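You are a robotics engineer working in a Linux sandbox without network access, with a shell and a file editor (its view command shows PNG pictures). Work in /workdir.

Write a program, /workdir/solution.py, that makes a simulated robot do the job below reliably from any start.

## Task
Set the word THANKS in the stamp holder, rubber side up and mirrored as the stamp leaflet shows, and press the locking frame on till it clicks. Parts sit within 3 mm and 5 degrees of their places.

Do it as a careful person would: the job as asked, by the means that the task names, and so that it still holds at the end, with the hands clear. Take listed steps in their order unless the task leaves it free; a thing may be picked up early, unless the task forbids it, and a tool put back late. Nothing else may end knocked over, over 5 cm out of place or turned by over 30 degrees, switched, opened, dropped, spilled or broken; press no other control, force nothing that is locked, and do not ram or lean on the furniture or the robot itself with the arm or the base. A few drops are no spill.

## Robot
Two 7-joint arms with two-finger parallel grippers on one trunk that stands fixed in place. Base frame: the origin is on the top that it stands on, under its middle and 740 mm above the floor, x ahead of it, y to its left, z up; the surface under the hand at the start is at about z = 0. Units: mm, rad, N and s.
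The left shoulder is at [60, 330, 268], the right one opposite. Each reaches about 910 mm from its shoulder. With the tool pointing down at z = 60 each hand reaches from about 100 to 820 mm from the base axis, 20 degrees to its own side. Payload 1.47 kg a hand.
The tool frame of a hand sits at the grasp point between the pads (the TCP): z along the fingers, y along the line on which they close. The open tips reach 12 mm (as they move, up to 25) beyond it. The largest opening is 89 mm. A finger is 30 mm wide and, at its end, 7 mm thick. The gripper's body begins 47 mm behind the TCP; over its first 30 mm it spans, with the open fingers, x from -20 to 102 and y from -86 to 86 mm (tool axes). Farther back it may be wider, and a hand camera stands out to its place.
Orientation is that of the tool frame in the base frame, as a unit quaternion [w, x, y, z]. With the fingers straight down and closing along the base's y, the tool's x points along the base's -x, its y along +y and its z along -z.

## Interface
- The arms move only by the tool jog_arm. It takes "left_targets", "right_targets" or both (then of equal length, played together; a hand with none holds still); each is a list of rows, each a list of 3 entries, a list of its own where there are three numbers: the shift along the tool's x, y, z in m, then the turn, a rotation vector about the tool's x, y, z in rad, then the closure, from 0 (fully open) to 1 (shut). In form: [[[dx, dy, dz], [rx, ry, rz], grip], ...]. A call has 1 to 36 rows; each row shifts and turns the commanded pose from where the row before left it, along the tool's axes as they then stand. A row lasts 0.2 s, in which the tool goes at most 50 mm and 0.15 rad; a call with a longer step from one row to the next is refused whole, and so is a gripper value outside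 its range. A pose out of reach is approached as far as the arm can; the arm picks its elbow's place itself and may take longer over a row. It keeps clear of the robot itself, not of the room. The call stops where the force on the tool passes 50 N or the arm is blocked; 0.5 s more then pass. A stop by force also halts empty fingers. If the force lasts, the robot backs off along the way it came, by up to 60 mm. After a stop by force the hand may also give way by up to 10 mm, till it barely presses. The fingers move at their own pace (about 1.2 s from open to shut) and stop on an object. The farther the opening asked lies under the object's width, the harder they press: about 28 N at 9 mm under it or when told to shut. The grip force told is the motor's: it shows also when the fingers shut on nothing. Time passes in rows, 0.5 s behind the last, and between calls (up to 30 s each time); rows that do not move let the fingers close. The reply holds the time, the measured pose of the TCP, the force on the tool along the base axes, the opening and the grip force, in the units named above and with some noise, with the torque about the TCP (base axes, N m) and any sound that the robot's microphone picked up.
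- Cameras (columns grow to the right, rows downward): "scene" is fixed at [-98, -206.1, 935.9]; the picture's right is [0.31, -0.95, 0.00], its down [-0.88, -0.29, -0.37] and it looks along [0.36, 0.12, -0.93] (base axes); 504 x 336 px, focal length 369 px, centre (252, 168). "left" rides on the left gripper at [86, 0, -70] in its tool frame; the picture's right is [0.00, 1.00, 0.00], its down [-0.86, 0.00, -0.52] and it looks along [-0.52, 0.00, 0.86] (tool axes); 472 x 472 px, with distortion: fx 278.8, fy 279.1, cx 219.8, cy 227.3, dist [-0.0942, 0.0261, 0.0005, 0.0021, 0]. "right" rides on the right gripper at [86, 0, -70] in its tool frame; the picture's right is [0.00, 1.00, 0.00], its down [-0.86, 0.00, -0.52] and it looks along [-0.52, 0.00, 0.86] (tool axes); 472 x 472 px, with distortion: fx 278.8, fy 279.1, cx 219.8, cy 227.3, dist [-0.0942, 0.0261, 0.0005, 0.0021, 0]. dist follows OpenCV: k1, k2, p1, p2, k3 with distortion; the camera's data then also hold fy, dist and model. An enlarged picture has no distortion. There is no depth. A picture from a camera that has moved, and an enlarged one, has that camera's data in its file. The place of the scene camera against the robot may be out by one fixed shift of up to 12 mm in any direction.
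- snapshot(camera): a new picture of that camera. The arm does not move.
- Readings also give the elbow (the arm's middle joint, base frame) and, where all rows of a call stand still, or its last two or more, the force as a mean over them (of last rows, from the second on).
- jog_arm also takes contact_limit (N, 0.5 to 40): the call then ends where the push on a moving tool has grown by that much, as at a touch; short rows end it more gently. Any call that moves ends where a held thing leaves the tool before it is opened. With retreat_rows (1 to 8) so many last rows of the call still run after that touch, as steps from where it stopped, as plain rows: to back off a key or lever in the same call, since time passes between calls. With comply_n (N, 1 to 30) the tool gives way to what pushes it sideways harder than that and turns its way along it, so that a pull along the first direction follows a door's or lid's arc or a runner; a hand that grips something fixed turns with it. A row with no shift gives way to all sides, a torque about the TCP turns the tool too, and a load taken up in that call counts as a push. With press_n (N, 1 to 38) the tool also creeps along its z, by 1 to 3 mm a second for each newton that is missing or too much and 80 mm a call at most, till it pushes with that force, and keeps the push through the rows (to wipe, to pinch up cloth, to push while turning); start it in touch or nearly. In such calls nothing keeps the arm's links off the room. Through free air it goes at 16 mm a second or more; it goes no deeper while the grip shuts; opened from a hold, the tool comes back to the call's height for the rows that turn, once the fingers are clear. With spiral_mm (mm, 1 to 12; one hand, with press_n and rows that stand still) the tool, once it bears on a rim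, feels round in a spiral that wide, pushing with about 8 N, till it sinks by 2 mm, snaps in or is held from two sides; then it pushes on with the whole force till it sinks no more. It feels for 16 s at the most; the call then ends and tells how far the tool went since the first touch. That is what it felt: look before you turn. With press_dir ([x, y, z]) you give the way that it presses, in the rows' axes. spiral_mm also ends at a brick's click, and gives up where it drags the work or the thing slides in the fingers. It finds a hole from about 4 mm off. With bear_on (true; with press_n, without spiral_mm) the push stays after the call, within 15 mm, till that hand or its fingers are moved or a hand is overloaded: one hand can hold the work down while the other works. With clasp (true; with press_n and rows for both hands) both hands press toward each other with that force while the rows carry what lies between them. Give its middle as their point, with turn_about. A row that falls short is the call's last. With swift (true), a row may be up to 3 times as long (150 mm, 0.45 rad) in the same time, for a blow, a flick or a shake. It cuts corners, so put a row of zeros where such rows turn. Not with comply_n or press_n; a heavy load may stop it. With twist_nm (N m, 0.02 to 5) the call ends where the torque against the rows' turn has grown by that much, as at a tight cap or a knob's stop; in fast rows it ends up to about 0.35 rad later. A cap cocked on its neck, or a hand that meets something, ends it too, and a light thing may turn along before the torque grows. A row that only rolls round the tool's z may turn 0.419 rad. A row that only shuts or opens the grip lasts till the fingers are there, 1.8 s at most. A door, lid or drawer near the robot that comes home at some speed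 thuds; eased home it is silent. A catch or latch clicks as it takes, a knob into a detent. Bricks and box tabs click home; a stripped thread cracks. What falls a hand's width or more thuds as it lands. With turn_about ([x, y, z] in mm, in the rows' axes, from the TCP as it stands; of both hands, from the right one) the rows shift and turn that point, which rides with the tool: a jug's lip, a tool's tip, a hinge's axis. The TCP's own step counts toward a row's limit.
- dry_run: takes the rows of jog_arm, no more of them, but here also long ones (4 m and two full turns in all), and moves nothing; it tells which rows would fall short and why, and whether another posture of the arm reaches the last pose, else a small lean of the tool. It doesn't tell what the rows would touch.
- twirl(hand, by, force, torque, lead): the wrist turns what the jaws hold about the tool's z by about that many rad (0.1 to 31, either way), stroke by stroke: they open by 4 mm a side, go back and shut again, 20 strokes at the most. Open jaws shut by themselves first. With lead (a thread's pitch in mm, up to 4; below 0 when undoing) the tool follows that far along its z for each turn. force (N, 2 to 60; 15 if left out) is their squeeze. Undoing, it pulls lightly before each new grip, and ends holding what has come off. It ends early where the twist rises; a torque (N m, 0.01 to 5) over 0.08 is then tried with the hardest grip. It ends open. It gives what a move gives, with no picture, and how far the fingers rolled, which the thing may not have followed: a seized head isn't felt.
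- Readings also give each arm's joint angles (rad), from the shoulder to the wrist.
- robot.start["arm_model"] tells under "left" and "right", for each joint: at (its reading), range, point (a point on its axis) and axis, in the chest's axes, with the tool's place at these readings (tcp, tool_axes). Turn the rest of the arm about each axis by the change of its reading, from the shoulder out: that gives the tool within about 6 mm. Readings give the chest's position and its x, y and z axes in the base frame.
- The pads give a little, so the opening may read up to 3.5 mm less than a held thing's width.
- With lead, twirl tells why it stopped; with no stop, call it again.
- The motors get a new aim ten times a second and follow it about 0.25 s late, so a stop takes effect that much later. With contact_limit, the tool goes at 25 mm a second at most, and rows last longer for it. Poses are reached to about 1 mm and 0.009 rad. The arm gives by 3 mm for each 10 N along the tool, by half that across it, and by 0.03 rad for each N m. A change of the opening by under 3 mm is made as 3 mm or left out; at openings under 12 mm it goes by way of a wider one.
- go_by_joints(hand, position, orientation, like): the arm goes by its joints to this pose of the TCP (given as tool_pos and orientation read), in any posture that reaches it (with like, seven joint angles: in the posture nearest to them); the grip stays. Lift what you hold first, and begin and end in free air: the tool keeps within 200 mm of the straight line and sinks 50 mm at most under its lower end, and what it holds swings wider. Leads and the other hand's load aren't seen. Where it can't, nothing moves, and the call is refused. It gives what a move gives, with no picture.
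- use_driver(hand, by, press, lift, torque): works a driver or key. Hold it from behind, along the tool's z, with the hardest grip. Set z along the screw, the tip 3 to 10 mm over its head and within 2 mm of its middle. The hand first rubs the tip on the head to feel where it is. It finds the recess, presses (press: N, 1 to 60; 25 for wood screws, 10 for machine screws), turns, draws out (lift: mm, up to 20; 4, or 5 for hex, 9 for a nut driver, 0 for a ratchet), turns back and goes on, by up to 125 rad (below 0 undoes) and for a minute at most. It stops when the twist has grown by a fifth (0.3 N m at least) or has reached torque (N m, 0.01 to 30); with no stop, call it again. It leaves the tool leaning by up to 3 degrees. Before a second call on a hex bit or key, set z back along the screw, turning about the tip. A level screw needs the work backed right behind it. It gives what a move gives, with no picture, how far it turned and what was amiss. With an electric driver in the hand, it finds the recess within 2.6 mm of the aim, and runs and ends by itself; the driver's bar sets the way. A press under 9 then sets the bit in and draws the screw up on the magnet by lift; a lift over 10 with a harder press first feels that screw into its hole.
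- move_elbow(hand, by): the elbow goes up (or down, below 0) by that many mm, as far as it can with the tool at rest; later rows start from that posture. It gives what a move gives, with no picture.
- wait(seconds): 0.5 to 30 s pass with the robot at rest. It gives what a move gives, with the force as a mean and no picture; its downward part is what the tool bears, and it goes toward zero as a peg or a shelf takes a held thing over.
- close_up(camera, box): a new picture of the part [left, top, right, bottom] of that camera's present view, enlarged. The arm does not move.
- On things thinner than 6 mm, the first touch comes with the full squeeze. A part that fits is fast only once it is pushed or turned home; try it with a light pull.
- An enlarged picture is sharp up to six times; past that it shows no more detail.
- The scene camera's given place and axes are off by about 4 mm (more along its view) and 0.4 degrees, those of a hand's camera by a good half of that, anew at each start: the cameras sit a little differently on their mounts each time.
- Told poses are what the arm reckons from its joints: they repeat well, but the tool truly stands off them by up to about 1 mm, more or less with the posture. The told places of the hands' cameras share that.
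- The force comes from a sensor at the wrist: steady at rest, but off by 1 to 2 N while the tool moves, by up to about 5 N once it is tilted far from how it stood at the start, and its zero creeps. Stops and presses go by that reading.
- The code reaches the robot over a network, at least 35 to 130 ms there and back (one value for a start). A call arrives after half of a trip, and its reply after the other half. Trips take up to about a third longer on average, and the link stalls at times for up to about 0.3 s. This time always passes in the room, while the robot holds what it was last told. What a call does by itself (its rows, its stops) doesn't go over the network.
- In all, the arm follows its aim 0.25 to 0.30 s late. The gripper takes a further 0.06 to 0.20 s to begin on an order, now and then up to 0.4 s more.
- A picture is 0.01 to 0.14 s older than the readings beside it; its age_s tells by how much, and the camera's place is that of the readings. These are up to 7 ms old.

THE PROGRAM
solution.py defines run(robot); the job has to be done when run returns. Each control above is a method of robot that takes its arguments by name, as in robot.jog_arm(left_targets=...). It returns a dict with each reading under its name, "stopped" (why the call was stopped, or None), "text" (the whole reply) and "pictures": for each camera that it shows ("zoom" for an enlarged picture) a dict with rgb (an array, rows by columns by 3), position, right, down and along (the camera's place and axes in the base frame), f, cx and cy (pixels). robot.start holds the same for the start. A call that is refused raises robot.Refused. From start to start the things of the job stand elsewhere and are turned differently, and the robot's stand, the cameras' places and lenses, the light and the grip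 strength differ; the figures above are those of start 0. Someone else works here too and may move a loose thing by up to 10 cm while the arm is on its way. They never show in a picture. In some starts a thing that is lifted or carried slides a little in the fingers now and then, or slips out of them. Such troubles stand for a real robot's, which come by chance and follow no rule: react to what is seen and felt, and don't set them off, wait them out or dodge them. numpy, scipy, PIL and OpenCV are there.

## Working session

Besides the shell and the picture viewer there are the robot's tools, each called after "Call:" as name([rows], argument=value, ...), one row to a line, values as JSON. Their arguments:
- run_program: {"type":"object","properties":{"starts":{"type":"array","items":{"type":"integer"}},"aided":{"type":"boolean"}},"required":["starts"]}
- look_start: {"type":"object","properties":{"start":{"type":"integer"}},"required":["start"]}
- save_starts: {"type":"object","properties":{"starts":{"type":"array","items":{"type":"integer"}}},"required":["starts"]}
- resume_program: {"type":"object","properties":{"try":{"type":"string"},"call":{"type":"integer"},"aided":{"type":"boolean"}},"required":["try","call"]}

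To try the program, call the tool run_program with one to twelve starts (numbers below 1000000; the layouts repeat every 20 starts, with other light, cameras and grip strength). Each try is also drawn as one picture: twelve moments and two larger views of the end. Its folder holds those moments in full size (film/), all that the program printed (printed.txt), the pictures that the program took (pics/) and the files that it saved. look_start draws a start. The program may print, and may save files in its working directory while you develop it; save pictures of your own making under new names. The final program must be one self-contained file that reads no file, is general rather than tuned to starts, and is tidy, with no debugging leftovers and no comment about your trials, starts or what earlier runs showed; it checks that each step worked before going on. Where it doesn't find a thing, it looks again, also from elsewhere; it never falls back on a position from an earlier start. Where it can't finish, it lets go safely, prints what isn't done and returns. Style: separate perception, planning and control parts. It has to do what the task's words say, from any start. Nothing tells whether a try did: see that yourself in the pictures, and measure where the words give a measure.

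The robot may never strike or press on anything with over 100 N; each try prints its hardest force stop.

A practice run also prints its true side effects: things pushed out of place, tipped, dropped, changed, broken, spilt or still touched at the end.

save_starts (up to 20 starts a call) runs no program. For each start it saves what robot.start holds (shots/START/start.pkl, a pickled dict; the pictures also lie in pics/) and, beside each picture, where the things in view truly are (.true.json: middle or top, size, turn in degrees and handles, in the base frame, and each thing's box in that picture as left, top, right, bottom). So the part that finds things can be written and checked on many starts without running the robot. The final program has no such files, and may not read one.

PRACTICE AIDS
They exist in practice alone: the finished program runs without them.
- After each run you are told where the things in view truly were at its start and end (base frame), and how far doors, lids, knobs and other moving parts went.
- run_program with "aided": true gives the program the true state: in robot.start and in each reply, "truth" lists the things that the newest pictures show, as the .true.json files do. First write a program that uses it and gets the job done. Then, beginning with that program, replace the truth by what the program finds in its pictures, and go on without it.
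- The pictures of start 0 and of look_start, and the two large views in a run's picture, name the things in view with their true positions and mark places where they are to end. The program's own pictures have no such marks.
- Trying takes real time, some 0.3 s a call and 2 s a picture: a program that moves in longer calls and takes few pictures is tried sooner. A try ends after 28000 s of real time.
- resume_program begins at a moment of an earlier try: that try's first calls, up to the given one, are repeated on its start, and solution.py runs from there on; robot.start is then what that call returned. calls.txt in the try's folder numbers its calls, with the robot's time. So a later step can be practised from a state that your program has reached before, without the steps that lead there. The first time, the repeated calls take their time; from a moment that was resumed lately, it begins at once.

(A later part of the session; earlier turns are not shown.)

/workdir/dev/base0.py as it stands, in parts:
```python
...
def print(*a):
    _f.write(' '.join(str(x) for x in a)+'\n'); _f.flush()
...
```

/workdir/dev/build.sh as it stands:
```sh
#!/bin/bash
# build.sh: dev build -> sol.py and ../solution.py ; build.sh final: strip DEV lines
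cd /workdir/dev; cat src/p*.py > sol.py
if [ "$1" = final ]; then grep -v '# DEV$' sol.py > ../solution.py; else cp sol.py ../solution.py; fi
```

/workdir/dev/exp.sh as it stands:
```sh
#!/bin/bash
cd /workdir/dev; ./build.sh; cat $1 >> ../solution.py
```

Call:
run_program(starts=[103,107], aided=true)

```text
start 103: the program ran to its end; ended at 414 s after 871 calls; force stops 0; side effects: none; picture: runs/046_start103/film.png
truly, at the start (base frame, mm): pink letter peg middle [177.0, 207.0, 10.0], turned -80.0 degrees; yellow letter peg middle [414.0, -144.0, 28.0], turned 13.0 degrees; green letter peg middle [304.0, -137.0, 28.0], turned -114.0 degrees; blue letter peg middle [349.0, 121.0, 28.0], turned 144.0 degrees; orange letter peg middle [252.0, -87.0, 28.0], turned -74.0 degrees; purple letter peg middle [223.0, -40.0, 28.0], turned 132.0 degrees; locking frame middle [395.0, 0.0, 18.0], turned -88.0 degrees; stamp leaflet middle [567.0, 0.0, 133.0], turned -90.0 degrees; stamp holder middle [309.0, 0.0, 21.0], turned -90.0 degrees; stamp project board middle [327.0, 0.0, 14.0], turned -90.0 degrees
truly, at the end (base frame, mm): pink letter peg middle [183.0, 307.0, 10.0], turned -51.0 degrees; yellow letter peg middle [414.0, -144.0, 28.0], turned 13.0 degrees; green letter peg middle [304.0, -137.0, 28.0], turned -114.0 degrees; blue letter peg middle [349.0, 121.0, 28.0], turned 144.0 degrees; locking frame middle [395.0, 0.0, 18.0], turned -88.0 degrees; stamp holder middle [309.0, 0.0, 21.0], turned -90.0 degrees; stamp project board middle [327.0, 0.0, 14.0], turned -90.0 degrees; stamp leaflet middle [567.0, 0.0, 133.0], turned -90.0 degrees
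Looking again: no free place is in reach
Looking again: the board, the leaflet or the holder was not found
Looking again: the board, the leaflet or the holder was not found
Looking again: the board, the leaflet or the holder was not found
Looking again: the board, the leaflet or the holder was not found
Looking again: the board, the leaflet or the holder was not found
Looking again: the board, the leaflet or the holder was not found
Looking again: the board, the leaflet or the holder was not found
Traceback (most recent call last):
  File "solution.py", line 2573, in run
    stage()
    ~~~~~^^
  File "solution.py", line 2558, in withdraw
    self.park(hand)
    ~~~~~~~~~^^^^^^
  File "solution.py", line 1892, in park
    raise Mishap(f'the {hand.side} arm found no way to its parking place')
<run_path>.Mishap: the right arm found no way to its parking place
Stopped: the right arm found no way to its parking place
Not done: these letters are not set: T, H, A, N, K, S.
Not done: the frame has not clicked on.

start 107: the program ran to its end; ended at 625 s after 628 calls; force stops 0; side effects: none; picture: runs/046_start107/film.png
truly, at the start (base frame, mm): pink letter peg middle [270.0, 173.0, 28.0], turned -62.0 degrees; yellow letter peg middle [333.0, -173.0, 28.0], turned 109.0 degrees; green letter peg middle [70.0, 63.0, 11.0], turned -105.0 degrees; blue letter peg middle [129.0, 152.0, 28.0], turned 23.0 degrees; orange letter peg middle [65.0, -51.0, 11.0], turned 132.0 degrees; purple letter peg middle [142.0, -110.0, 28.0], turned -14.0 degrees; locking frame middle [305.0, -29.0, 18.0], turned -108.0 degrees; stamp leaflet middle [489.0, -46.0, 133.0], turned -87.0 degrees; purple scrapbook album middle [517.0, 575.0, 48.0], turned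 -95.0 degrees; grey scrapbook album middle [517.0, 575.0, 16.0], turned -87.0 degrees; stamp project board middle [227.0, 0.0, 14.0], turned -90.0 degrees; stamp holder middle [209.0, 0.0, 21.0], turned -90.0 degrees
truly, at the end (base frame, mm): pink letter peg middle [210.0, -56.0, 38.0], turned -90.0 degrees; yellow letter peg middle [210.0, -33.0, 38.0], turned 89.0 degrees; green letter peg middle [210.0, -10.0, 38.0], turned -90.0 degrees; blue letter peg middle [210.0, 13.0, 38.0], turned 90.0 degrees; orange letter peg middle [209.0, 36.0, 38.0], turned -90.0 degrees; purple letter peg middle [209.0, 59.0, 38.0], turned 90.0 degrees; locking frame middle [209.0, 2.0, 30.0], turned -90.0 degrees; red twine spool middle [577.0, -530.0, 40.0], turned 90.0 degrees
The word is set and the frame has clicked on.
```

View /workdir/runs/043_start103/film.png

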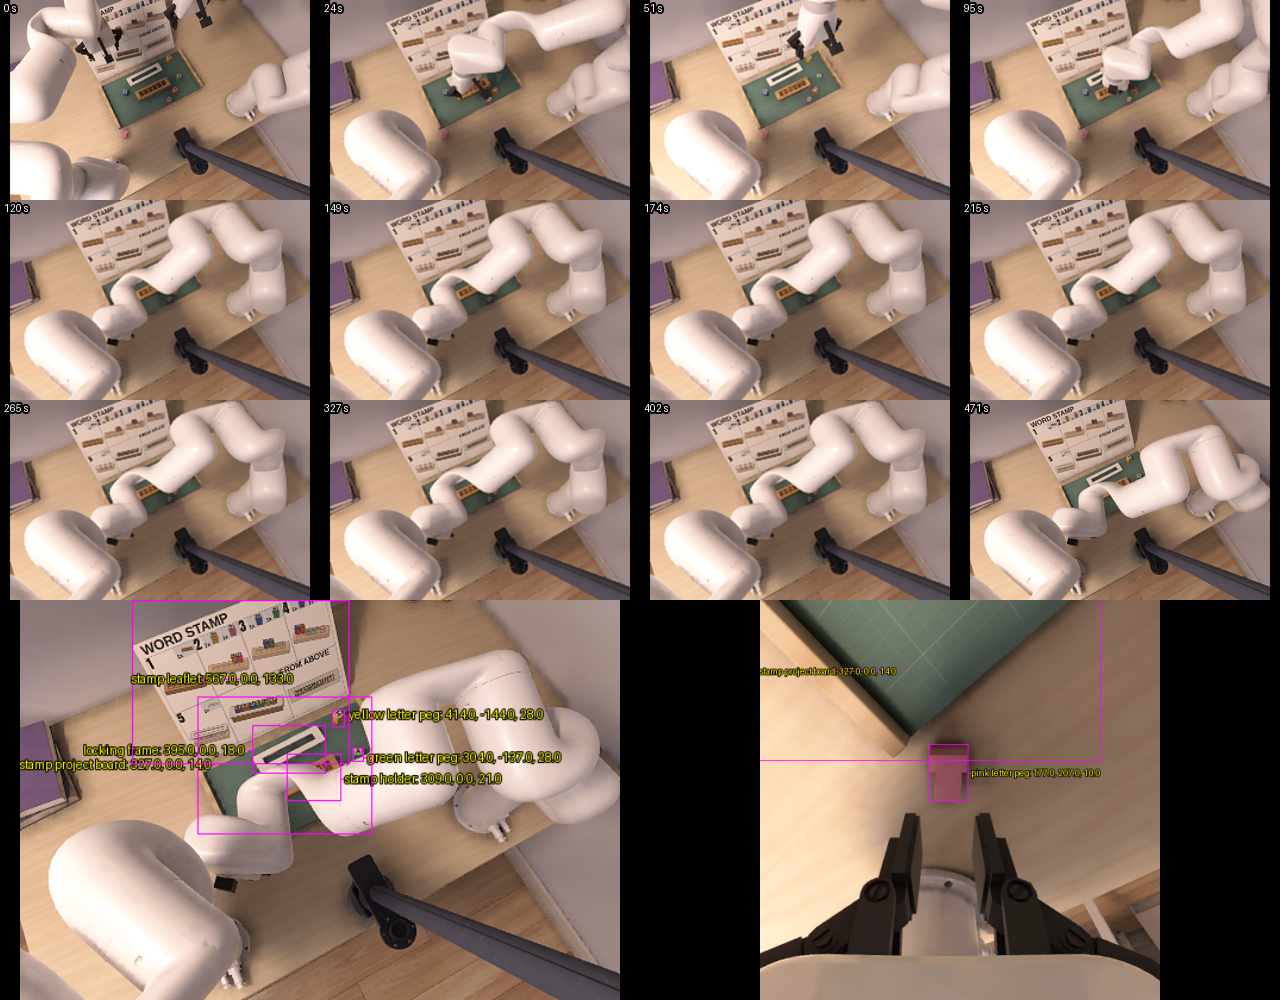

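```bash
cd /workdir; sed -n 1,8p runs/046_start103/log.txt | cut -c1-200; sed -n 36,75p runs/046_start103/log.txt | cut -c1-300; ls runs/046_start103 | head -40; ls runs
```

```text
  swing r [ 290.  -163.4  357.4] q [ 0.64 -0.65 -0.01  2.24 -0.    1.56 -2.52] [ 0.01 -0.   -0.   -0.   -0.    0.    0.  ] None 
  swing l [289.7 127.2 289.7] q [ 0.72 -0.59  0.    2.4   0.    1.34 -2.42] [-0. -0.  0.  0.  0. -0. -0.] None 
  swing l [269.5 419.8 229.8] q [-0.39 -0.91 -0.01  2.74 -0.01  1.31 -2.41] [ 0.01 -0.   -0.01 -0.   -0.    0.    0.01] None 
  swing l [-108.9  660.1  329.6] q [-1.96 -0.37 -0.07  2.11 -0.02  1.4  -2.02] [ 0.09 -0.   -0.07 -0.   -0.02  0.    0.03] None 
  jog r 1 {} [ 289.6 -163.   357.3] q [ 0.64 -0.65 -0.01  2.24 -0.    1.56 -2.52] F [-0.4, 0.1, 0.1] op 88.90 None 
  swing r [259.1 -57.7 388.6] q [ 0.81 -0.44 -0.    2.01  0.17  1.6  -2.38] [ 0.  0. -0. -0. -0.  0.  0.] None 
bar 22.00 0.84 [306.24  -0.9   32.  ]
  snap 0
  peg K [(np.float64(1.55), 0.86, 0), (np.float64(1.17), 0.65, 0)]
  peg S [(np.float64(1.78), 0.95, 0), (np.float64(1.13), 0.55, 0)]
survey {'T': array([175., 206.,  10.]), 'H': array([ 414., -143.,   28.]), 'A': array([ 304., -136.,   28.]), 'N': array([347., 121.,  28.]), 'K': array([252., -87.,  28.]), 'S': array([222., -40.,  28.])} [307.8    0.15  11.33] 1
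  swing r [270.5  78.1 316.7] q [ 0.89 -0.1   0.08  1.92  0.27  1.3  -2.33] [-0.09 -0.    0.08  0.    0.01  0.   -0.01] None 
  peg T [(np.float64(1.73), 0.79, 89)]
survey {'T': array([176., 206.,  10.]), 'H': array([ 414., -143.,   28.]), 'A': array([ 304., -136.,   28.]), 'N': array([347., 121.,  28.]), 'K': array([252., -87.,  28.]), 'S': array([222., -40.,  28.])} [307.8    0.15  11.33] 0
  jog r 1 {} [270.4  78.1 316.6] q [ 0.89 -0.1   0.08  1.92  0.27  1.3  -2.33] F [-0.4, -0.7, -0.5] op 31.70 None 
  swing r [269.5  -0.1 105.2] q [ 0.88 -0.06  0.12  2.5   0.02  0.7   1.7 ] [-0.12 -0.    0.12  0.    0.02 -0.   -0.01] None 
  jog r 7 {} [167.6 212.  104.2] q [ 1.24  0.42  0.14  1.86 -0.08  0.87  2.13] F [0.2, -0.3, 0.1] op 31.70 None 
  jog r 1 {} [165.8 214.1  84.8] q [ 1.67  0.47 -0.32  1.87  0.2   0.83  1.94] F [-0.4, -0.2, 0.1] op 31.70 None 
  peg T [(np.float64(1.76), 0.8, 89), (np.float64(1.76), 0.8, 89), (np.float64(1.76), 0.8, 89)]
hover T lay right tip [ 5.   0.  31.3] tool z [-0.  0. -1.] [190.06 195.53  10.  ] [1.2 0. ] 0.80
  snap 4
  jog r 1 {} [166.  216.3  72. ] q [ 1.7   0.51 -0.35  1.86  0.23  0.81  1.93] F [0.5, -0.4, -0.3] op 31.70 None 
  jog r 9 {'contact_limit': 5} [166.2 215.7  29.9] q [ 1.67  0.58 -0.32  1.88  0.26  0.72  1.9 ] F [-0.4, -0.2, -0.1] op 31.70 None 
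  jog r 1 {} [166.2 215.7  29.9] q [ 1.67  0.58 -0.32  1.88  0.26  0.72  1.9 ] F [-0.4, -0.3, 0.0] op 18.00 None 
  jog r 3 {} [166.6 216.   76.6] q [ 1.68  0.5  -0.34  1.86  0.22  0.82  1.93] F [0.0, 0.2, -0.2] op 18.00 None right hand out of reach, approached as far as the arm can: row 3 (row 3: the arm would meet the other arm; short by 8.0 mm and 0.0 rad)
  snap 5
held [-0.06 -0.38 -0.72] [-0.07  0.11  0.04] 0.95 131
  leg declined 0 [(False, array([167., 216.,  77.])), (False, array([167., 216., 105.])), (False, array([270.,   0., 105.])), (True, array([260.,  68., 105.])), (False, array([250., 137., 105.]))]
  leg declined 0 [(False, array([167., 216.,  77.])), (False, array([167., 216., 210.])), (False, array([270.,   0., 210.])), (True, array([260.,  68., 105.])), (False, array([250., 137., 105.]))]
  leg declined 0 [(False, array([167., 216.,  77.])), (False, array([167., 216., 360.])), (False, array([270.,   0., 360.])), (True, array([260.,  68., 105.])), (False, array([250., 137., 105.]))]
no route right [250.4  136.96  84.24] [ 1.68  0.5  -0.34  1.86  0.22  0.82  1.93]
  leg declined 0 [(False, array([167., 216.,  77.])), (False, array([167., 216., 105.])), (False, array([270.,   0., 105.])), (True, array([247.,  66., 105.])), (False, array([225., 132., 105.]))]
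  leg declined 0 [(False, array([167., 216.,  77.])), (False, array([167., 216., 210.])), (False, array([270.,   0., 210.])), (True, array([247.,  66., 105.])), (False, array([225., 132., 105.]))]
  leg declined 0 [(False, array([167., 216.,  77.])), (False, array([167., 216., 360.])), (False, array([270.,   0., 360.])), (True, array([247.,  66., 105.])), (False, array([225., 132., 105.]))]
no route right [224.65 131.58  84.24] [ 1.68  0.5  -0.34  1.86  0.22  0.82  1.93]
  leg declined 0 [(False, array([167., 216.,  77.])), (False, array([167., 216., 105.])), (False, array([270.,   0., 105.])), (True, array([259.,  62., 105.])), (False, array([248., 124., 105.]))]
  leg declined 0 [(False, array([167., 216.,  77.])), (False, array([167., 216., 210.])), (False, array([270.,   0., 210.])), (True, array([259.,  62., 105.])), (False, array([248., 124., 105.]))]
  leg declined 0 [(False, array([167., 216.,  77.])), (False, array([167., 216., 360.])), (False, array([270.,   0., 360.])), (True, array([259.,  62., 105.])), (False, array([248., 124., 105.]))]
no route right [248.5  123.75  84.24] [ 1.68  0.5  -0.34  1.86  0.22  0.82  1.93]
  leg declined 0 [(False, array([167., 216.,  77.])), (False, array([167., 216., 105.])), (False, array([270.,   0., 105.])), (True, array([260.,  64., 105.])), (False, array([251., 128., 105.]))]
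  leg declined 0 [(False, array([167., 216.,  77.])), (False, array([167., 216., 210.])), (False, array([270.,   0., 210.])), (True, array([260.,  64., 105.])), (False, array([251., 128., 105.]))]
  leg declined 0 [(False, array([167., 216.,  77.])), (False, array([167., 216., 360.])), (False, array([270.,   0., 360.])), (True, array([260.,  64., 105.])), (False, array([251., 128., 105.]))]
no route right [250.69 127.83  84.24] [ 1.68  0.5  -0.34  1.86  0.22  0.82  1.93]
  leg declined 0 [(False, array([167., 216.,  77.])), (False, array([167., 216., 105.])), (False, array([270.,   0., 105.])), (True, array([207.,  84., 105.])), (False, array([143., 168., 105.]))]
  leg declined 0 [(False, array([167., 216.,  77.])), (False, array([167., 216., 210.])), (False, array([270.,   0., 210.])), (True, array([207.,  84., 105.])), (False, array([143., 168., 105.]))]
  leg declined 0 [(False, array([167., 216.,  77.])), (False, array([167., 216., 360.])), (False, array([270.,   0., 360.])), (True, array([207.,  84., 105.])), (False, array([143., 168., 105.]))]
no route right [143.35 168.42  74.24] [ 1.68  0.5  -0.34  1.86  0.22  0.82  1.93]
  leg declined 0 [(False, array([167., 216.,  77.])), (False, array([167., 216., 105.])), (False, array([270.,   0., 105.])), (True, array([205.,  88., 105.])), (False, array([140., 177., 105.]))]
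calls.txt
film
film.png
held008.pkl
log.txt
peg000.pkl
peg001.pkl
peg002.pkl
peg003.pkl
peg004.pkl
peg005.pkl
peg006.pkl
peg007.pkl
pics
printed.txt
route009.pkl
route010.pkl
route011.pkl
route012.pkl
route013.pkl
route014.pkl
route015.pkl
route016.pkl
route017.pkl
route018.pkl
route019.pkl
route020.pkl
route021.pkl
route022.pkl
route023.pkl
route024.pkl
route025.pkl
route026.pkl
route027.pkl
route028.pkl
route029.pkl
route030.pkl
route031.pkl
route032.pkl
route033.pkl
002_start19
003_start7
004_start19
005_start19
006_start19
007_start19
008_start19
009_start0
009_start1
009_start2
009_start3
009_start4
009_start5
009_start6
009_start7
009_start8
009_start9
010_start19
011_start19
012_start19
013_start6
014_start6
015_start6
016_start1
016_start10
016_start5
016_start6
017_start5
018_start11
018_start14
018_start19
018_start2
018_start3
018_start7
018_start8
018_start9
019_start6
019_start7
020_start14
021_start0
021_start11
021_start13
021_start14
021_start19
021_start3
021_start7
021_start9
022_start0
022_start11
022_start14
022_start3
022_start7
022_start9
023_start14
024_start11
024_start14
025_start0
025_start11
025_start14
025_start3
025_start7
025_start9
026_start21
026_start22
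026_start28
026_start31
026_start33
026_start35
026_start37
026_start38
026_start39
027_start21
027_start24
027_start25
027_start26
027_start30
027_start33
027_start38
027_start39
028_start24
028_start26
028_start30
028_start32
028_start36
028_start38
029_start24
030_start24
031_start24
032_start21
032_start24
032_start26
032_start30
033_start21
033_start24
033_start26
033_start30
034_start42
034_start45
034_start47
034_start48
034_start53
034_start56
035_start40
035_start43
035_start49
035_start51
035_start54
035_start57
036_start0
036_start7
037_start0
037_start7
038_start0
038_start20
039_start40
039_start49
039_start51
039_start54
040_start0
041_start49
042_start62
042_start63
042_start67
042_start68
042_start69
042_start71
042_start73
042_start74
042_start75
042_start77
042_start78
043_start100
043_start101
043_start102
043_start103
043_start104
043_start105
043_start106
043_start107
043_start108
043_start109
044_start100
046_start103
046_start107
```

```bash
cd /workdir/runs; grep -v "close_up" 043_start107/calls.txt | awk '{printf "%s:%s:%s ", $1,$2,substr($4,1,3)} END {print ""}' | cut -c1-100; python - <<'E'
import re
L=[l.split() for l in open('/workdir/runs/043_start107/calls.txt')]
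print([l for l in L if len(l)>4][:10])
E
cat 043_start107/printed.txt; ls 043_start107/pics | wc -l
```

```text
1:1.4:go_ 2:3.5:go_ 3:4.5:wai 4:5.6:wai 5:5.7:dry 6:6.9:dry 7:13.4:go_ 8:13.4:dry 9:14.2:jog 10:14.5
[]
Looking again: the right arm was stopped on its way: stopped (right hand): the arm was blocked; the commanded pose is now the measured one
The word is set and the frame has clicked on.
262
```

```bash
cd /workdir/runs; python - <<'E'
L=[l.split() for l in open('/workdir/runs/043_start107/calls.txt')]
for i in range(len(L)-1):
    if L[i][3]=='wait' and any(L[j][3]=='wait' for j in (i+1,i+2) if j<len(L)):
        print([(l[0],l[1],l[3]) for l in L[max(0,i-7):i+4]])
E
ls 043_start107/pics | head -8; grep -n "hover\|set down\|declined\|out of reach" 046_start107/log.txt | cut -c1-220
```

```text
[('1', '1.4', 'go_by_joints'), ('2', '3.5', 'go_by_joints'), ('3', '4.5', 'wait'), ('4', '5.6', 'wait'), ('5', '5.7', 'dry_run'), ('6', '6.9', 'dry_run')]
[('97', '94.9', 'close_up'), ('98', '95.8', 'jog_arm'), ('99', '97.4', 'jog_arm'), ('100', '98.4', 'wait'), ('101', '98.5', 'close_up'), ('102', '99.2', 'close_up'), ('103', '100.5', 'jog_arm'), ('104', '101.6', 'wait'), ('105', '102.8', 'jog_arm'), ('106', '103.9', 'wait'), ('107', '106.4', 'jog_arm')]
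[('135', '130.4', 'close_up'), ('136', '131.3', 'jog_arm'), ('137', '132.9', 'jog_arm'), ('138', '133.9', 'wait'), ('139', '134.0', 'close_up'), ('140', '134.8', 'close_up'), ('141', '136.0', 'jog_arm'), ('142', '137.1', 'wait'), ('143', '138.3', 'jog_arm'), ('144', '139.4', 'wait'), ('145', '140.6', 'jog_arm')]
[('137', '132.9', 'jog_arm'), ('138', '133.9', 'wait'), ('139', '134.0', 'close_up'), ('140', '134.8', 'close_up'), ('141', '136.0', 'jog_arm'), ('142', '137.1', 'wait'), ('143', '138.3', 'jog_arm'), ('144', '139.4', 'wait'), ('145', '140.6', 'jog_arm'), ('146', '141.6', 'wait'), ('147', '142.8', 'jog_arm')]
[('139', '134.0', 'close_up'), ('140', '134.8', 'close_up'), ('141', '136.0', 'jog_arm'), ('142', '137.1', 'wait'), ('143', '138.3', 'jog_arm'), ('144', '139.4', 'wait'), ('145', '140.6', 'jog_arm'), ('146', '141.6', 'wait'), ('147', '142.8', 'jog_arm'), ('148', '143.9', 'wait'), ('149', '145.1', 'jog_arm')]
[('141', '136.0', 'jog_arm'), ('142', '137.1', 'wait'), ('143', '138.3', 'jog_arm'), ('144', '139.4', 'wait'), ('145', '140.6', 'jog_arm'), ('146', '141.6', 'wait'), ('147', '142.8', 'jog_arm'), ('148', '143.9', 'wait'), ('149', '145.1', 'jog_arm'), ('150', '146.2', 'wait'), ('151', '147.4', 'jog_arm')]
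[('143', '138.3', 'jog_arm'), ('144', '139.4', 'wait'), ('145', '140.6', 'jog_arm'), ('146', '141.6', 'wait'), ('147', '142.8', 'jog_arm'), ('148', '143.9', 'wait'), ('149', '145.1', 'jog_arm'), ('150', '146.2', 'wait'), ('151', '147.4', 'jog_arm'), ('152', '148.5', 'wait'), ('153', '149.7', 'jog_arm')]
[('145', '140.6', 'jog_arm'), ('146', '141.6', 'wait'), ('147', '142.8', 'jog_arm'), ('148', '143.9', 'wait'), ('149', '145.1', 'jog_arm'), ('150', '146.2', 'wait'), ('151', '147.4', 'jog_arm'), ('152', '148.5', 'wait'), ('153', '149.7', 'jog_arm'), ('154', '150.8', 'wait'), ('155', '152.0', 'jog_arm')]
[('147', '142.8', 'jog_arm'), ('148', '143.9', 'wait'), ('149', '145.1', 'jog_arm'), ('150', '146.2', 'wait'), ('151', '147.4', 'jog_arm'), ('152', '148.5', 'wait'), ('153', '149.7', 'jog_arm'), ('154', '150.8', 'wait'), ('155', '152.0', 'jog_arm'), ('156', '153.1', 'wait'), ('157', '155.7', 'jog_arm')]
[('221', '227.4', 'jog_arm'), ('222', '227.9', 'dry_run'), ('223', '228.3', 'dry_run'), ('224', '228.7', 'dry_run'), ('225', '229.2', 'dry_run'), ('226', '230.8', 'go_by_joints'), ('227', '233.2', 'go_by_joints'), ('228', '234.3', 'wait'), ('229', '235.4', 'wait'), ('230', '235.4', 'dry_run'), ('231', '236.5', 'dry_run')]
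[('294', '306.1', 'close_up'), ('295', '307.1', 'jog_arm'), ('296', '308.7', 'jog_arm'), ('297', '309.7', 'wait'), ('298', '309.8', 'close_up'), ('299', '310.4', 'close_up'), ('300', '311.6', 'jog_arm'), ('301', '312.7', 'wait'), ('302', '313.9', 'jog_arm'), ('303', '315.0', 'wait'), ('304', '316.2', 'jog_arm')]
[('296', '308.7', 'jog_arm'), ('297', '309.7', 'wait'), ('298', '309.8', 'close_up'), ('299', '310.4', 'close_up'), ('300', '311.6', 'jog_arm'), ('301', '312.7', 'wait'), ('302', '313.9', 'jog_arm'), ('303', '315.0', 'wait'), ('304', '316.2', 'jog_arm'), ('305', '317.2', 'wait'), ('306', '318.5', 'jog_arm')]
[('298', '309.8', 'close_up'), ('299', '310.4', 'close_up'), ('300', '311.6', 'jog_arm'), ('301', '312.7', 'wait'), ('302', '313.9', 'jog_arm'), ('303', '315.0', 'wait'), ('304', '316.2', 'jog_arm'), ('305', '317.2', 'wait'), ('306', '318.5', 'jog_arm'), ('307', '319.5', 'wait'), ('308', '320.8', 'jog_arm')]
[('300', '311.6', 'jog_arm'), ('301', '312.7', 'wait'), ('302', '313.9', 'jog_arm'), ('303', '315.0', 'wait'), ('304', '316.2', 'jog_arm'), ('305', '317.2', 'wait'), ('306', '318.5', 'jog_arm'), ('307', '319.5', 'wait'), ('308', '320.8', 'jog_arm'), ('309', '321.8', 'wait'), ('310', '323.0', 'jog_arm')]
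[('302', '313.9', 'jog_arm'), ('303', '315.0', 'wait'), ('304', '316.2', 'jog_arm'), ('305', '317.2', 'wait'), ('306', '318.5', 'jog_arm'), ('307', '319.5', 'wait'), ('308', '320.8', 'jog_arm'), ('309', '321.8', 'wait'), ('310', '323.0', 'jog_arm'), ('311', '324.1', 'wait'), ('312', '325.3', 'jog_arm')]
[('304', '316.2', 'jog_arm'), ('305', '317.2', 'wait'), ('306', '318.5', 'jog_arm'), ('307', '319.5', 'wait'), ('308', '320.8', 'jog_arm'), ('309', '321.8', 'wait'), ('310', '323.0', 'jog_arm'), ('311', '324.1', 'wait'), ('312', '325.3', 'jog_arm'), ('313', '326.4', 'wait'), ('314', '327.6', 'jog_arm')]
[('306', '318.5', 'jog_arm'), ('307', '319.5', 'wait'), ('308', '320.8', 'jog_arm'), ('309', '321.8', 'wait'), ('310', '323.0', 'jog_arm'), ('311', '324.1', 'wait'), ('312', '325.3', 'jog_arm'), ('313', '326.4', 'wait'), ('314', '327.6', 'jog_arm'), ('315', '328.6', 'wait'), ('316', '329.9', 'jog_arm')]
[('308', '320.8', 'jog_arm'), ('309', '321.8', 'wait'), ('310', '323.0', 'jog_arm'), ('311', '324.1', 'wait'), ('312', '325.3', 'jog_arm'), ('313', '326.4', 'wait'), ('314', '327.6', 'jog_arm'), ('315', '328.6', 'wait'), ('316', '329.9', 'jog_arm'), ('317', '330.9', 'wait'), ('318', '333.4', 'jog_arm')]
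[('348', '362.4', 'close_up'), ('349', '363.3', 'jog_arm'), ('350', '364.9', 'jog_arm'), ('351', '365.9', 'wait'), ('352', '366.0', 'close_up'), ('353', '366.5', 'close_up'), ('354', '367.8', 'jog_arm'), ('355', '368.9', 'wait'), ('356', '370.1', 'jog_arm'), ('357', '371.2', 'wait'), ('358', '373.8', 'jog_arm')]
[('551', '577.0', 'close_up'), ('552', '577.9', 'jog_arm'), ('553', '579.5', 'jog_arm'), ('554', '580.5', 'wait'), ('555', '580.6', 'close_up'), ('556', '581.3', 'close_up'), ('557', '582.6', 'jog_arm'), ('558', '583.6', 'wait'), ('559', '584.9', 'jog_arm'), ('560', '585.9', 'wait'), ('561', '588.4', 'jog_arm')]
[('604', '616.1', 'close_up'), ('605', '616.2', 'close_up'), ('606', '618.7', 'jog_arm'), ('607', '619.7', 'wait'), ('608', '619.8', 'close_up'), ('609', '619.9', 'close_up'), ('610', '622.6', 'jog_arm'), ('611', '623.7', 'wait'), ('612', '624.9', 'jog_arm'), ('613', '626.0', 'wait'), ('614', '627.2', 'jog_arm')]
[('606', '618.7', 'jog_arm'), ('607', '619.7', 'wait'), ('608', '619.8', 'close_up'), ('609', '619.9', 'close_up'), ('610', '622.6', 'jog_arm'), ('611', '623.7', 'wait'), ('612', '624.9', 'jog_arm'), ('613', '626.0', 'wait'), ('614', '627.2', 'jog_arm'), ('615', '628.2', 'wait'), ('616', '629.4', 'jog_arm')]
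[('608', '619.8', 'close_up'), ('609', '619.9', 'close_up'), ('610', '622.6', 'jog_arm'), ('611', '623.7', 'wait'), ('612', '624.9', 'jog_arm'), ('613', '626.0', 'wait'), ('614', '627.2', 'jog_arm'), ('615', '628.2', 'wait'), ('616', '629.4', 'jog_arm'), ('617', '630.5', 'wait'), ('618', '634.0', 'jog_arm')]
[('629', '646.8', 'jog_arm'), ('630', '649.5', 'jog_arm'), ('631', '650.8', 'jog_arm'), ('632', '652.6', 'jog_arm'), ('633', '653.6', 'wait'), ('634', '653.7', 'close_up'), ('635', '653.8', 'close_up'), ('636', '655.0', 'wait'), ('637', '656.1', 'wait'), ('638', '657.1', 'wait'), ('639', '658.2', 'wait')]
[('630', '649.5', 'jog_arm'), ('631', '650.8', 'jog_arm'), ('632', '652.6', 'jog_arm'), ('633', '653.6', 'wait'), ('634', '653.7', 'close_up'), ('635', '653.8', 'close_up'), ('636', '655.0', 'wait'), ('637', '656.1', 'wait'), ('638', '657.1', 'wait'), ('639', '658.2', 'wait'), ('640', '658.3', 'dry_run')]
[('631', '650.8', 'jog_arm'), ('632', '652.6', 'jog_arm'), ('633', '653.6', 'wait'), ('634', '653.7', 'close_up'), ('635', '653.8', 'close_up'), ('636', '655.0', 'wait'), ('637', '656.1', 'wait'), ('638', '657.1', 'wait'), ('639', '658.2', 'wait'), ('640', '658.3', 'dry_run'), ('641', '658.9', 'dry_run')]
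000_left.json
000_left.png
000_right.json
000_right.png
000_scene.json
000_scene.png
017_zoom.json
017_zoom.png
46:hover T insert right tip [ 1.5  0.  16.8] tool z [ 0. -0. -1.] [269.85 174.06  10.  ] [0.69 0.  ] 0.90
83:hover H insert right tip [ 4.5  0.  24.8] tool z [-0. -0. -1.] [ 332.96 -172.18   10.  ] [0.53 0.  ] 0.88
126:hover A lay right tip [-0.    1.85 15.  ] tool z [-0.36  0.1  -0.93] [86.18 59.42 13.49] [0.26 0.  ] 0.86
140:set down lay [274.67 133.5   23.49]
153:hover A stand right tip [-0.    2.13 13.71] tool z [-0.25  0.3  -0.92] [274.39 133.9   23.49] [0.49 0.01] 0.82
161:  leg declined 1 [(False, array([290., 115., 102.])), (False, array([290., 115., 105.])), (True, array([277., 323., 360.]))]
162:  leg declined 1 [(False, array([290., 115., 102.])), (False, array([290., 115., 105.])), (True, array([277., 323., 280.]))]
165:  declined go_by
166:  leg declined 2 [(False, array([290., 115., 102.])), (False, array([290., 115., 105.])), (True, array([260.,  40., 200.])), (True, array([277., 323., 105.]))]
168:  declined go_by
169:  leg declined 1 [(False, array([260.,  40., 200.])), (False, array([260.,  40., 280.])), (True, array([277., 323., 105.]))]
170:  leg declined 1 [(False, array([260.,  40., 280.])), (False, array([260.,  40., 360.])), (True, array([277., 323., 105.]))]
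171:  leg declined 1 [(False, array([260.,  40., 280.])), (False, array([260.,  40., 280.])), (True, array([277., 323., 210.]))]
172:  leg declined 1 [(False, array([260.,  40., 280.])), (False, array([260.,  40., 360.])), (True, array([277., 323., 210.]))]
176:set down stand [293.26 333.21   3.73]
188:hover A insert right tip [-4.5 -0.  24.8] tool z [-0.  0. -1.] [291.22 330.59  -0.  ] [3.32 0.  ] 0.87
206:set down stand [286. 120.  10.]
217:hover A insert right tip [-4.5 -0.  24.8] tool z [ 0. -0. -1.] [286.31 120.88  10.  ] [0.93 0.01] 0.86
251:hover N insert right tip [ 5.09  0.   24.38] tool z [-0.08 -0.03 -1.  ] [128.89 153.11  10.  ] [0.35 0.  ] 0.84
289:hover K lay right tip [-0.   -0.37  1.58] tool z [-0.34 -0.31 -0.89] [ 78.12 -38.46  13.49] [0.59 0.01] 0.89
300:set down lay [292.03 103.44  23.49]
313:hover K stand right tip [-0.    2.13 13.71] tool z [ 0.13 -0.37 -0.92] [292.07 103.02  23.49] [0.41 0.  ] 0.92
326:set down stand [304.58 167.07  13.72]
337:hover K insert right tip [-4.5 -0.  24.8] tool z [ 0. -0. -1.] [299.91 165.94  10.  ] [4.8 0. ] 0.95
375:hover S stand right tip [-0.    2.44 15.49] tool z [-0.08 -0.33 -0.94] [ 142.15 -109.46   10.  ] [0.57 0.  ] 0.88
385:set down stand [286. 120.  10.]
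395:hover S insert right tip [-4.5 -0.  24.8] tool z [-0. -0. -1.] [287.35 120.03  10.  ] [1.35 0.  ] 0.89
445:hover frame insert right [ 0.   0.  33.5] 60.00
```

```bash
cd /workdir/dev; cat > /tmp/x1.py <<'E'

def run(robot):
    print(robot.start['text'])
    cv2.imwrite('scene.png', robot.snapshot(camera='scene')['pictures']['scene']['rgb'][:, :, ::-1])
    cv2.imwrite('right.png', robot.snapshot(camera='right')['pictures']['right']['rgb'][:, :, ::-1])
E
./exp.sh /tmp/x1.py; sed -n 196,228p ../runs/043_start107/calls.txt | tr '\n' ';'; sed -n 160,216p ../runs/046_start107/log.txt | grep -v "peg\|snap" | cut -c1-200
```

```text
196 205.8 s wait;197 207.6 s jog_arm;198 207.6 s dry_run;199 207.7 s dry_run;200 208.5 s dry_run;201 209.3 s jog_arm;202 211.2 s go_by_joints;203 211.3 s dry_run;204 212.1 s jog_arm;205 213.2 s wait;206 213.3 s close_up;207 214.9 s jog_arm;208 217.4 s jog_arm;209 218.8 s jog_arm;210 220.0 s jog_arm;211 221.1 s wait;212 221.1 s close_up;213 222.2 s dry_run;214 222.3 s dry_run;215 222.4 s dry_run;216 222.9 s dry_run;217 223.3 s dry_run;218 224.1 s jog_arm;219 225.7 s go_by_joints;220 226.2 s dry_run;221 227.4 s jog_arm;222 227.9 s dry_run;223 228.3 s dry_run;224 228.7 s dry_run;225 229.2 s dry_run;226 230.8 s go_by_joints;227 233.2 s go_by_joints;228 234.3 s wait;held [-0.51 -0.88  0.04] [-0.43  0.16  0.17] 0.88 229
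  leg declined 1 [(False, array([290., 115., 102.])), (False, array([290., 115., 105.])), (True, array([277., 323., 360.]))]
  leg declined 1 [(False, array([290., 115., 102.])), (False, array([290., 115., 105.])), (True, array([277., 323., 280.]))]
  jog r 1 {} [289.7 115.1 104.7] q [0.93 0.23 0.04 2.19 0.6  0.7  1.4 ] F [1.2, -0.3, -1.1] op 20.00 None 
  swing r [259.7  40.5 200.1] q [ 1.02 -0.13  0.06  2.27  0.01  1.    2.15] [-0.06 -0.    0.06  0.    0.01 -0.   -0.01] None 
  declined go_by
  leg declined 2 [(False, array([290., 115., 102.])), (False, array([290., 115., 105.])), (True, array([260.,  40., 200.])), (True, array([277., 323., 105.]))]
  jog r 3 {} [260.   40.  279.9] q [ 1.   -0.19  0.07  2.1   0.01  1.24  2.15] F [-0.1, -0.2, -0.1] op 20.00 None 
  declined go_by
  leg declined 1 [(False, array([260.,  40., 200.])), (False, array([260.,  40., 280.])), (True, array([277., 323., 105.]))]
  leg declined 1 [(False, array([260.,  40., 280.])), (False, array([260.,  40., 360.])), (True, array([277., 323., 105.]))]
  leg declined 1 [(False, array([260.,  40., 280.])), (False, array([260.,  40., 280.])), (True, array([277., 323., 210.]))]
  leg declined 1 [(False, array([260.,  40., 280.])), (False, array([260.,  40., 360.])), (True, array([277., 323., 210.]))]
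  swing r [ 249.8 -140.5  219.4] q [ 0.81 -0.72 -0.02  2.68 -0.02  1.19  2.18] [ 0.03 -0.   -0.02  0.   -0.02 -0.    0.01] None 
  swing r [277.5 323.2 104.4] q [ 1.38  0.66  0.01  1.72 -1.59  0.69  2.16] [-0.01  0.    0.01 -0.    0.    0.   -0.01] None 
  jog r 1 {} [277.6 322.9  78.2] q [ 1.39  0.71  0.    1.7  -1.64  0.69  2.22] F [0.7, 3.0, 0.9] op 20.00 None 
set down stand [293.26 333.21   3.73]
held [-0.07 -0.07  0.06] [0.03 0.05 0.09] 0.94 231
  jog r 1 {} [276.1 323.2  71.4] q [ 1.4   0.73  0.    1.7  -1.65  0.7   2.24] F [0.9, 2.6, 1.4] op 20.00 None 
  jog r 7 {'contact_limit': 5} [276.7 322.   38.3] q [ 1.4   0.8  -0.01  1.67 -1.7   0.7   2.31] F [0.6, 2.6, 1.4] op 20.00 None 
  jog r 10 {'contact_limit': 4} [276.9 322.2  31. ] q [ 1.4   0.82 -0.01  1.66 -1.7   0.7   2.31] F [1.0, 2.8, 2.2] op 20.00 stopped in row 6 (right hand): the force on the tool changed by as much as 
  jog r 1 {} [276.9 322.1  30.9] q [ 1.4   0.82 -0.01  1.66 -1.7   0.7   2.31] F [1.0, 2.7, 1.6] op 30.40 None 
  jog r 3 {} [277.4 322.   86.2] q [ 1.38  0.69  0.02  1.71 -1.63  0.7   2.2 ] F [0.5, 2.7, 1.4] op 30.40 None 
  jog r 1 {} [277.1 321.  104.4] q [ 1.38  0.65  0.02  1.72 -1.6   0.7   2.16] F [0.8, 2.5, 1.4] op 30.40 None 
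  swing r [269.8   0.1 105.7] q [ 0.98 -0.06  0.03  2.5   0.01  0.7   2.05] [-0.03 -0.    0.03  0.    0.01 -0.    0.  ] None 
  jog r 10 {} [294.3 329.  103.1] q [ 1.19  1.    0.09  0.88 -0.08  1.27  2.3 ] F [-0.1, -0.3, 0.0] op 30.40 None 
hover A insert right tip [-4.5 -0.  24.8] tool z [-0.  0. -1.] [291.22 330.59  -0.  ] [3.32 0.  ] 0.87
  jog r 1 {} [294.7 326.9  91.8] q [ 1.18  0.99  0.09  0.93 -0.08  1.22  2.3 ] F [0.0, -0.3, 0.0] op 30.40 None 
  jog r 9 {'contact_limit': 5} [293.  327.3  49.5] q [ 1.19  1.03  0.08  0.98 -0.08  1.13  2.32] F [0.1, -0.1, -0.1] op 30.40 None 
  jog r 1 {} [293.  327.   49.7] q [ 1.19  1.03  0.08  0.98 -0.08  1.13  2.32] F [0.1, -0.1, 0.5] op 18.00 None 
  jog r 3 {} [293.1 326.9 104.1] q [ 1.19  0.98  0.08  0.93 -0.07  1.24  2.31] F [-0.1, 0.2, -0.2] op 18.00 None 
held [-0.8  -1.15  0.3 ] [-0.25  0.    0.15] 0.98 159
  jog r 10 {} [270.6  -0.5 104.6] q [ 0.96 -0.06  0.04  2.5  -0.    0.7   2.06] F [0.0, -0.1, -0.2] op 18.00 None 
  swing r [210.7  -6.2 124.6] q [ 1.16 -0.21 -0.02  2.59  0.    0.77 -0.44] [ 0.02  0.   -0.02 -0.   -0.    0.    0.  ] None 
  jog r 1 {} [210.3  -5.5 114.1] q [ 1.15 -0.19 -0.02  2.61 -0.    0.72 -0.44] F [-0.2, -0.4, 0.1] op 18.00 None 
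held [ 0.11  0.05 -0.11] [-0.11 -0.03 -0.04] 0.96 160
holder False [208.94   1.16   9.69] [ -0.     0.01 -89.98] 0.99 344
room 0.61 1.00
  jog r 1 {} [210.9  -5.5 125.1] q [ 1.15 -0.22 -0.02  2.6  -0.    0.76 -0.44] F [-0.2, -0.2, -0.1] op 18.00 None 
  swing r [283.7 120.7 104.5] q [ 1.09  0.27  0.02  2.07 -0.01  0.8  -2.03] [-0.02  0.    0.02 -0.   -0.01 -0.    0.  ] None 
set down stand [286. 120.  10.]
held [ 0.   -0.41 -0.03] [ 0.6  -0.05  0.38] 0.84 153
  jog r 1 {} [281.5 119.1 100.7] q [ 1.09  0.27  0.02  2.09 -0.    0.78 -2.04] F [-0.3, -0.2, 0.0] op 18.00 None 
  jog r 7 {'contact_limit': 5} [281.5 119.3  65.7] q [ 1.08  0.34  0.03  2.12 -0.01  0.68 -2.03] F [0.0, -0.4, -0.1] op 18.00 None 
  jog r 9 {'contact_limit': 4} [282.3 119.7  59.8] q [ 1.08  0.35  0.03  2.12 -0.02  0.67 -2.03] F [0.2, -0.3, 0.4] op 18.00 stopped in row 5 (right hand): the force on the tool changed by as much as 
  jog r 1 {} [282.2 119.7  59.7] q [ 1.08  0.35  0.03  2.12 -0.02  0.67 -2.03] F [0.2, -0.5, 0.0] op 28.00 None 
  jog r 3 {} [282.  119.5 114.7] q [ 1.07  0.24  0.04  2.08 -0.02  0.81 -2.03] F [-0.3, -0.1, -0.2] op 28.00 None 
  jog r 1 {} [282.  119.5 114.4] q [ 1.07  0.24  0.04  2.08 -0.02  0.81 -2.03] F [0.1, -0.1, 0.0] op 32.00 None 
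  jog r 1 {} [282.1 119.6 115.3] q [ 1.07  0.24  0.04  2.08 -0.02  0.81 -2.03] F [-0.1, -0.3, 0.3] op 32.00 None 
```

Call:
resume_program(try="runs/043_start107", call=226, aided=true)

```text
start 107: the program ran to its end; ended at 231 s after 2 calls; force stops 0; side effects: ws peg a is still touched; picture: runs/047_start107/film.png
truly, at the start (base frame, mm): pink letter peg middle [270.0, 173.0, 28.0], turned -62.0 degrees; yellow letter peg middle [333.0, -173.0, 28.0], turned 109.0 degrees; green letter peg middle [70.0, 63.0, 11.0], turned -105.0 degrees; blue letter peg middle [129.0, 152.0, 28.0], turned 23.0 degrees; orange letter peg middle [65.0, -51.0, 11.0], turned 132.0 degrees; purple letter peg middle [142.0, -110.0, 28.0], turned -14.0 degrees; locking frame middle [305.0, -29.0, 18.0], turned -108.0 degrees; stamp leaflet middle [489.0, -46.0, 133.0], turned -87.0 degrees; purple scrapbook album middle [517.0, 575.0, 48.0], turned -95.0 degrees; grey scrapbook album middle [517.0, 575.0, 16.0], turned -87.0 degrees; stamp project board middle [227.0, 0.0, 14.0], turned -90.0 degrees; stamp holder middle [209.0, 0.0, 21.0], turned -90.0 degrees
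truly, at the end (base frame, mm): pink letter peg middle [209.0, -58.0, 38.0], turned -90.0 degrees; yellow letter peg middle [208.0, -35.0, 38.0], turned 90.0 degrees; green letter peg middle [251.0, -145.0, 195.0], turned 11.0 degrees; blue letter peg middle [129.0, 152.0, 28.0], turned 24.0 degrees; orange letter peg middle [65.0, -51.0, 11.0], turned 132.0 degrees; purple letter peg middle [142.0, -110.0, 28.0], turned -14.0 degrees; locking frame middle [305.0, -29.0, 18.0], turned -108.0 degrees; stamp holder middle [209.0, 0.0, 21.0], turned -90.0 degrees; stamp project board middle [227.0, 0.0, 14.0], turned -90.0 degrees; stamp leaflet middle [489.0, -46.0, 133.0], turned -87.0 degrees
clock: 230.7
left_tool_pos: [-109.9, 660.1, 329.9]
left_orientation: [0.0, 1.0, 0.001, 0.001]
left_ft_force: [0.2, 0.0, -0.2]
left_torque: [0.0, 0.02, -0.01]
left_opening: 88.8
left_gripper_force: 0.0
left_joint angles: [-1.953, -0.367, -0.077, 2.112, -0.026, 1.396, -2.019]
left_elbow: [76.9, 277.0, 560.0]
right_tool_pos: [249.9, -140.6, 219.7]
right_orientation: [0.0, 0.773, -0.635, 0.0]
right_ft_force: [-0.1, -0.2, -0.1]
right_torque: [0.04, -0.01, 0.01]
right_opening: 20.0
right_gripper_force: 28.4
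right_joint angles: [0.81, -0.721, -0.021, 2.674, -0.016, 1.189, 2.176]
right_elbow: [-44.8, -442.2, 523.0]
chest position: [-0.2, 0.0, 268.0]
chest axes: [[1.0, -0.0001, 0.0], [0.0001, 1.0, 0.0], [0.0, 0.0, 1.0]]
```

Call:
resume_program(try="runs/043_start107", call=227, aided=true)

```text
start 107: the program ran to its end; ended at 234 s after 2 calls; force stops 0; side effects: ws peg a is still touched; picture: runs/048_start107/film.png
truly, at the start (base frame, mm): pink letter peg middle [270.0, 173.0, 28.0], turned -62.0 degrees; yellow letter peg middle [333.0, -173.0, 28.0], turned 109.0 degrees; green letter peg middle [70.0, 63.0, 11.0], turned -105.0 degrees; blue letter peg middle [129.0, 152.0, 28.0], turned 23.0 degrees; orange letter peg middle [65.0, -51.0, 11.0], turned 132.0 degrees; purple letter peg middle [142.0, -110.0, 28.0], turned -14.0 degrees; locking frame middle [305.0, -29.0, 18.0], turned -108.0 degrees; stamp leaflet middle [489.0, -46.0, 133.0], turned -87.0 degrees; purple scrapbook album middle [517.0, 575.0, 48.0], turned -95.0 degrees; grey scrapbook album middle [517.0, 575.0, 16.0], turned -87.0 degrees; stamp project board middle [227.0, 0.0, 14.0], turned -90.0 degrees; stamp holder middle [209.0, 0.0, 21.0], turned -90.0 degrees
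truly, at the end (base frame, mm): green letter peg middle [298.0, 335.0, 96.0], turned 120.0 degrees; blue letter peg middle [129.0, 152.0, 28.0], turned 24.0 degrees; orange letter peg middle [65.0, -51.0, 11.0], turned 132.0 degrees; locking frame middle [305.0, -29.0, 18.0], turned -108.0 degrees; stamp holder middle [209.0, 0.0, 21.0], turned -90.0 degrees; stamp project board middle [227.0, 0.0, 14.0], turned -90.0 degrees; purple scrapbook album middle [517.0, 575.0, 48.0], turned -95.0 degrees; grey scrapbook album middle [517.0, 575.0, 16.0], turned -87.0 degrees; stamp leaflet middle [489.0, -46.0, 133.0], turned -87.0 degrees
clock: 233.6
left_tool_pos: [-110.1, 660.2, 329.9]
left_orientation: [0.0, 1.0, 0.001, 0.001]
left_ft_force: [0.2, 0.0, -0.1]
left_torque: [0.01, 0.04, 0.0]
left_opening: 88.8
left_gripper_force: 0.0
left_joint angles: [-1.953, -0.365, -0.077, 2.112, -0.026, 1.396, -2.019]
left_elbow: [76.9, 277.0, 560.0]
right_tool_pos: [277.8, 323.1, 104.9]
right_orientation: [-0.121, 0.849, 0.225, 0.463]
right_ft_force: [0.6, 2.7, 1.3]
right_torque: [-0.3, 0.2, -0.26]
right_opening: 20.0
right_gripper_force: 28.4
right_joint angles: [1.393, 0.663, 0.007, 1.709, -1.581, 0.71, 2.162]
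right_elbow: [99.2, -112.2, 467.0]
chest position: [-0.2, 0.0, 268.0]
chest axes: [[1.0, 0.0, 0.0], [0.0, 1.0, 0.0], [0.0, 0.0, 1.0]]
```

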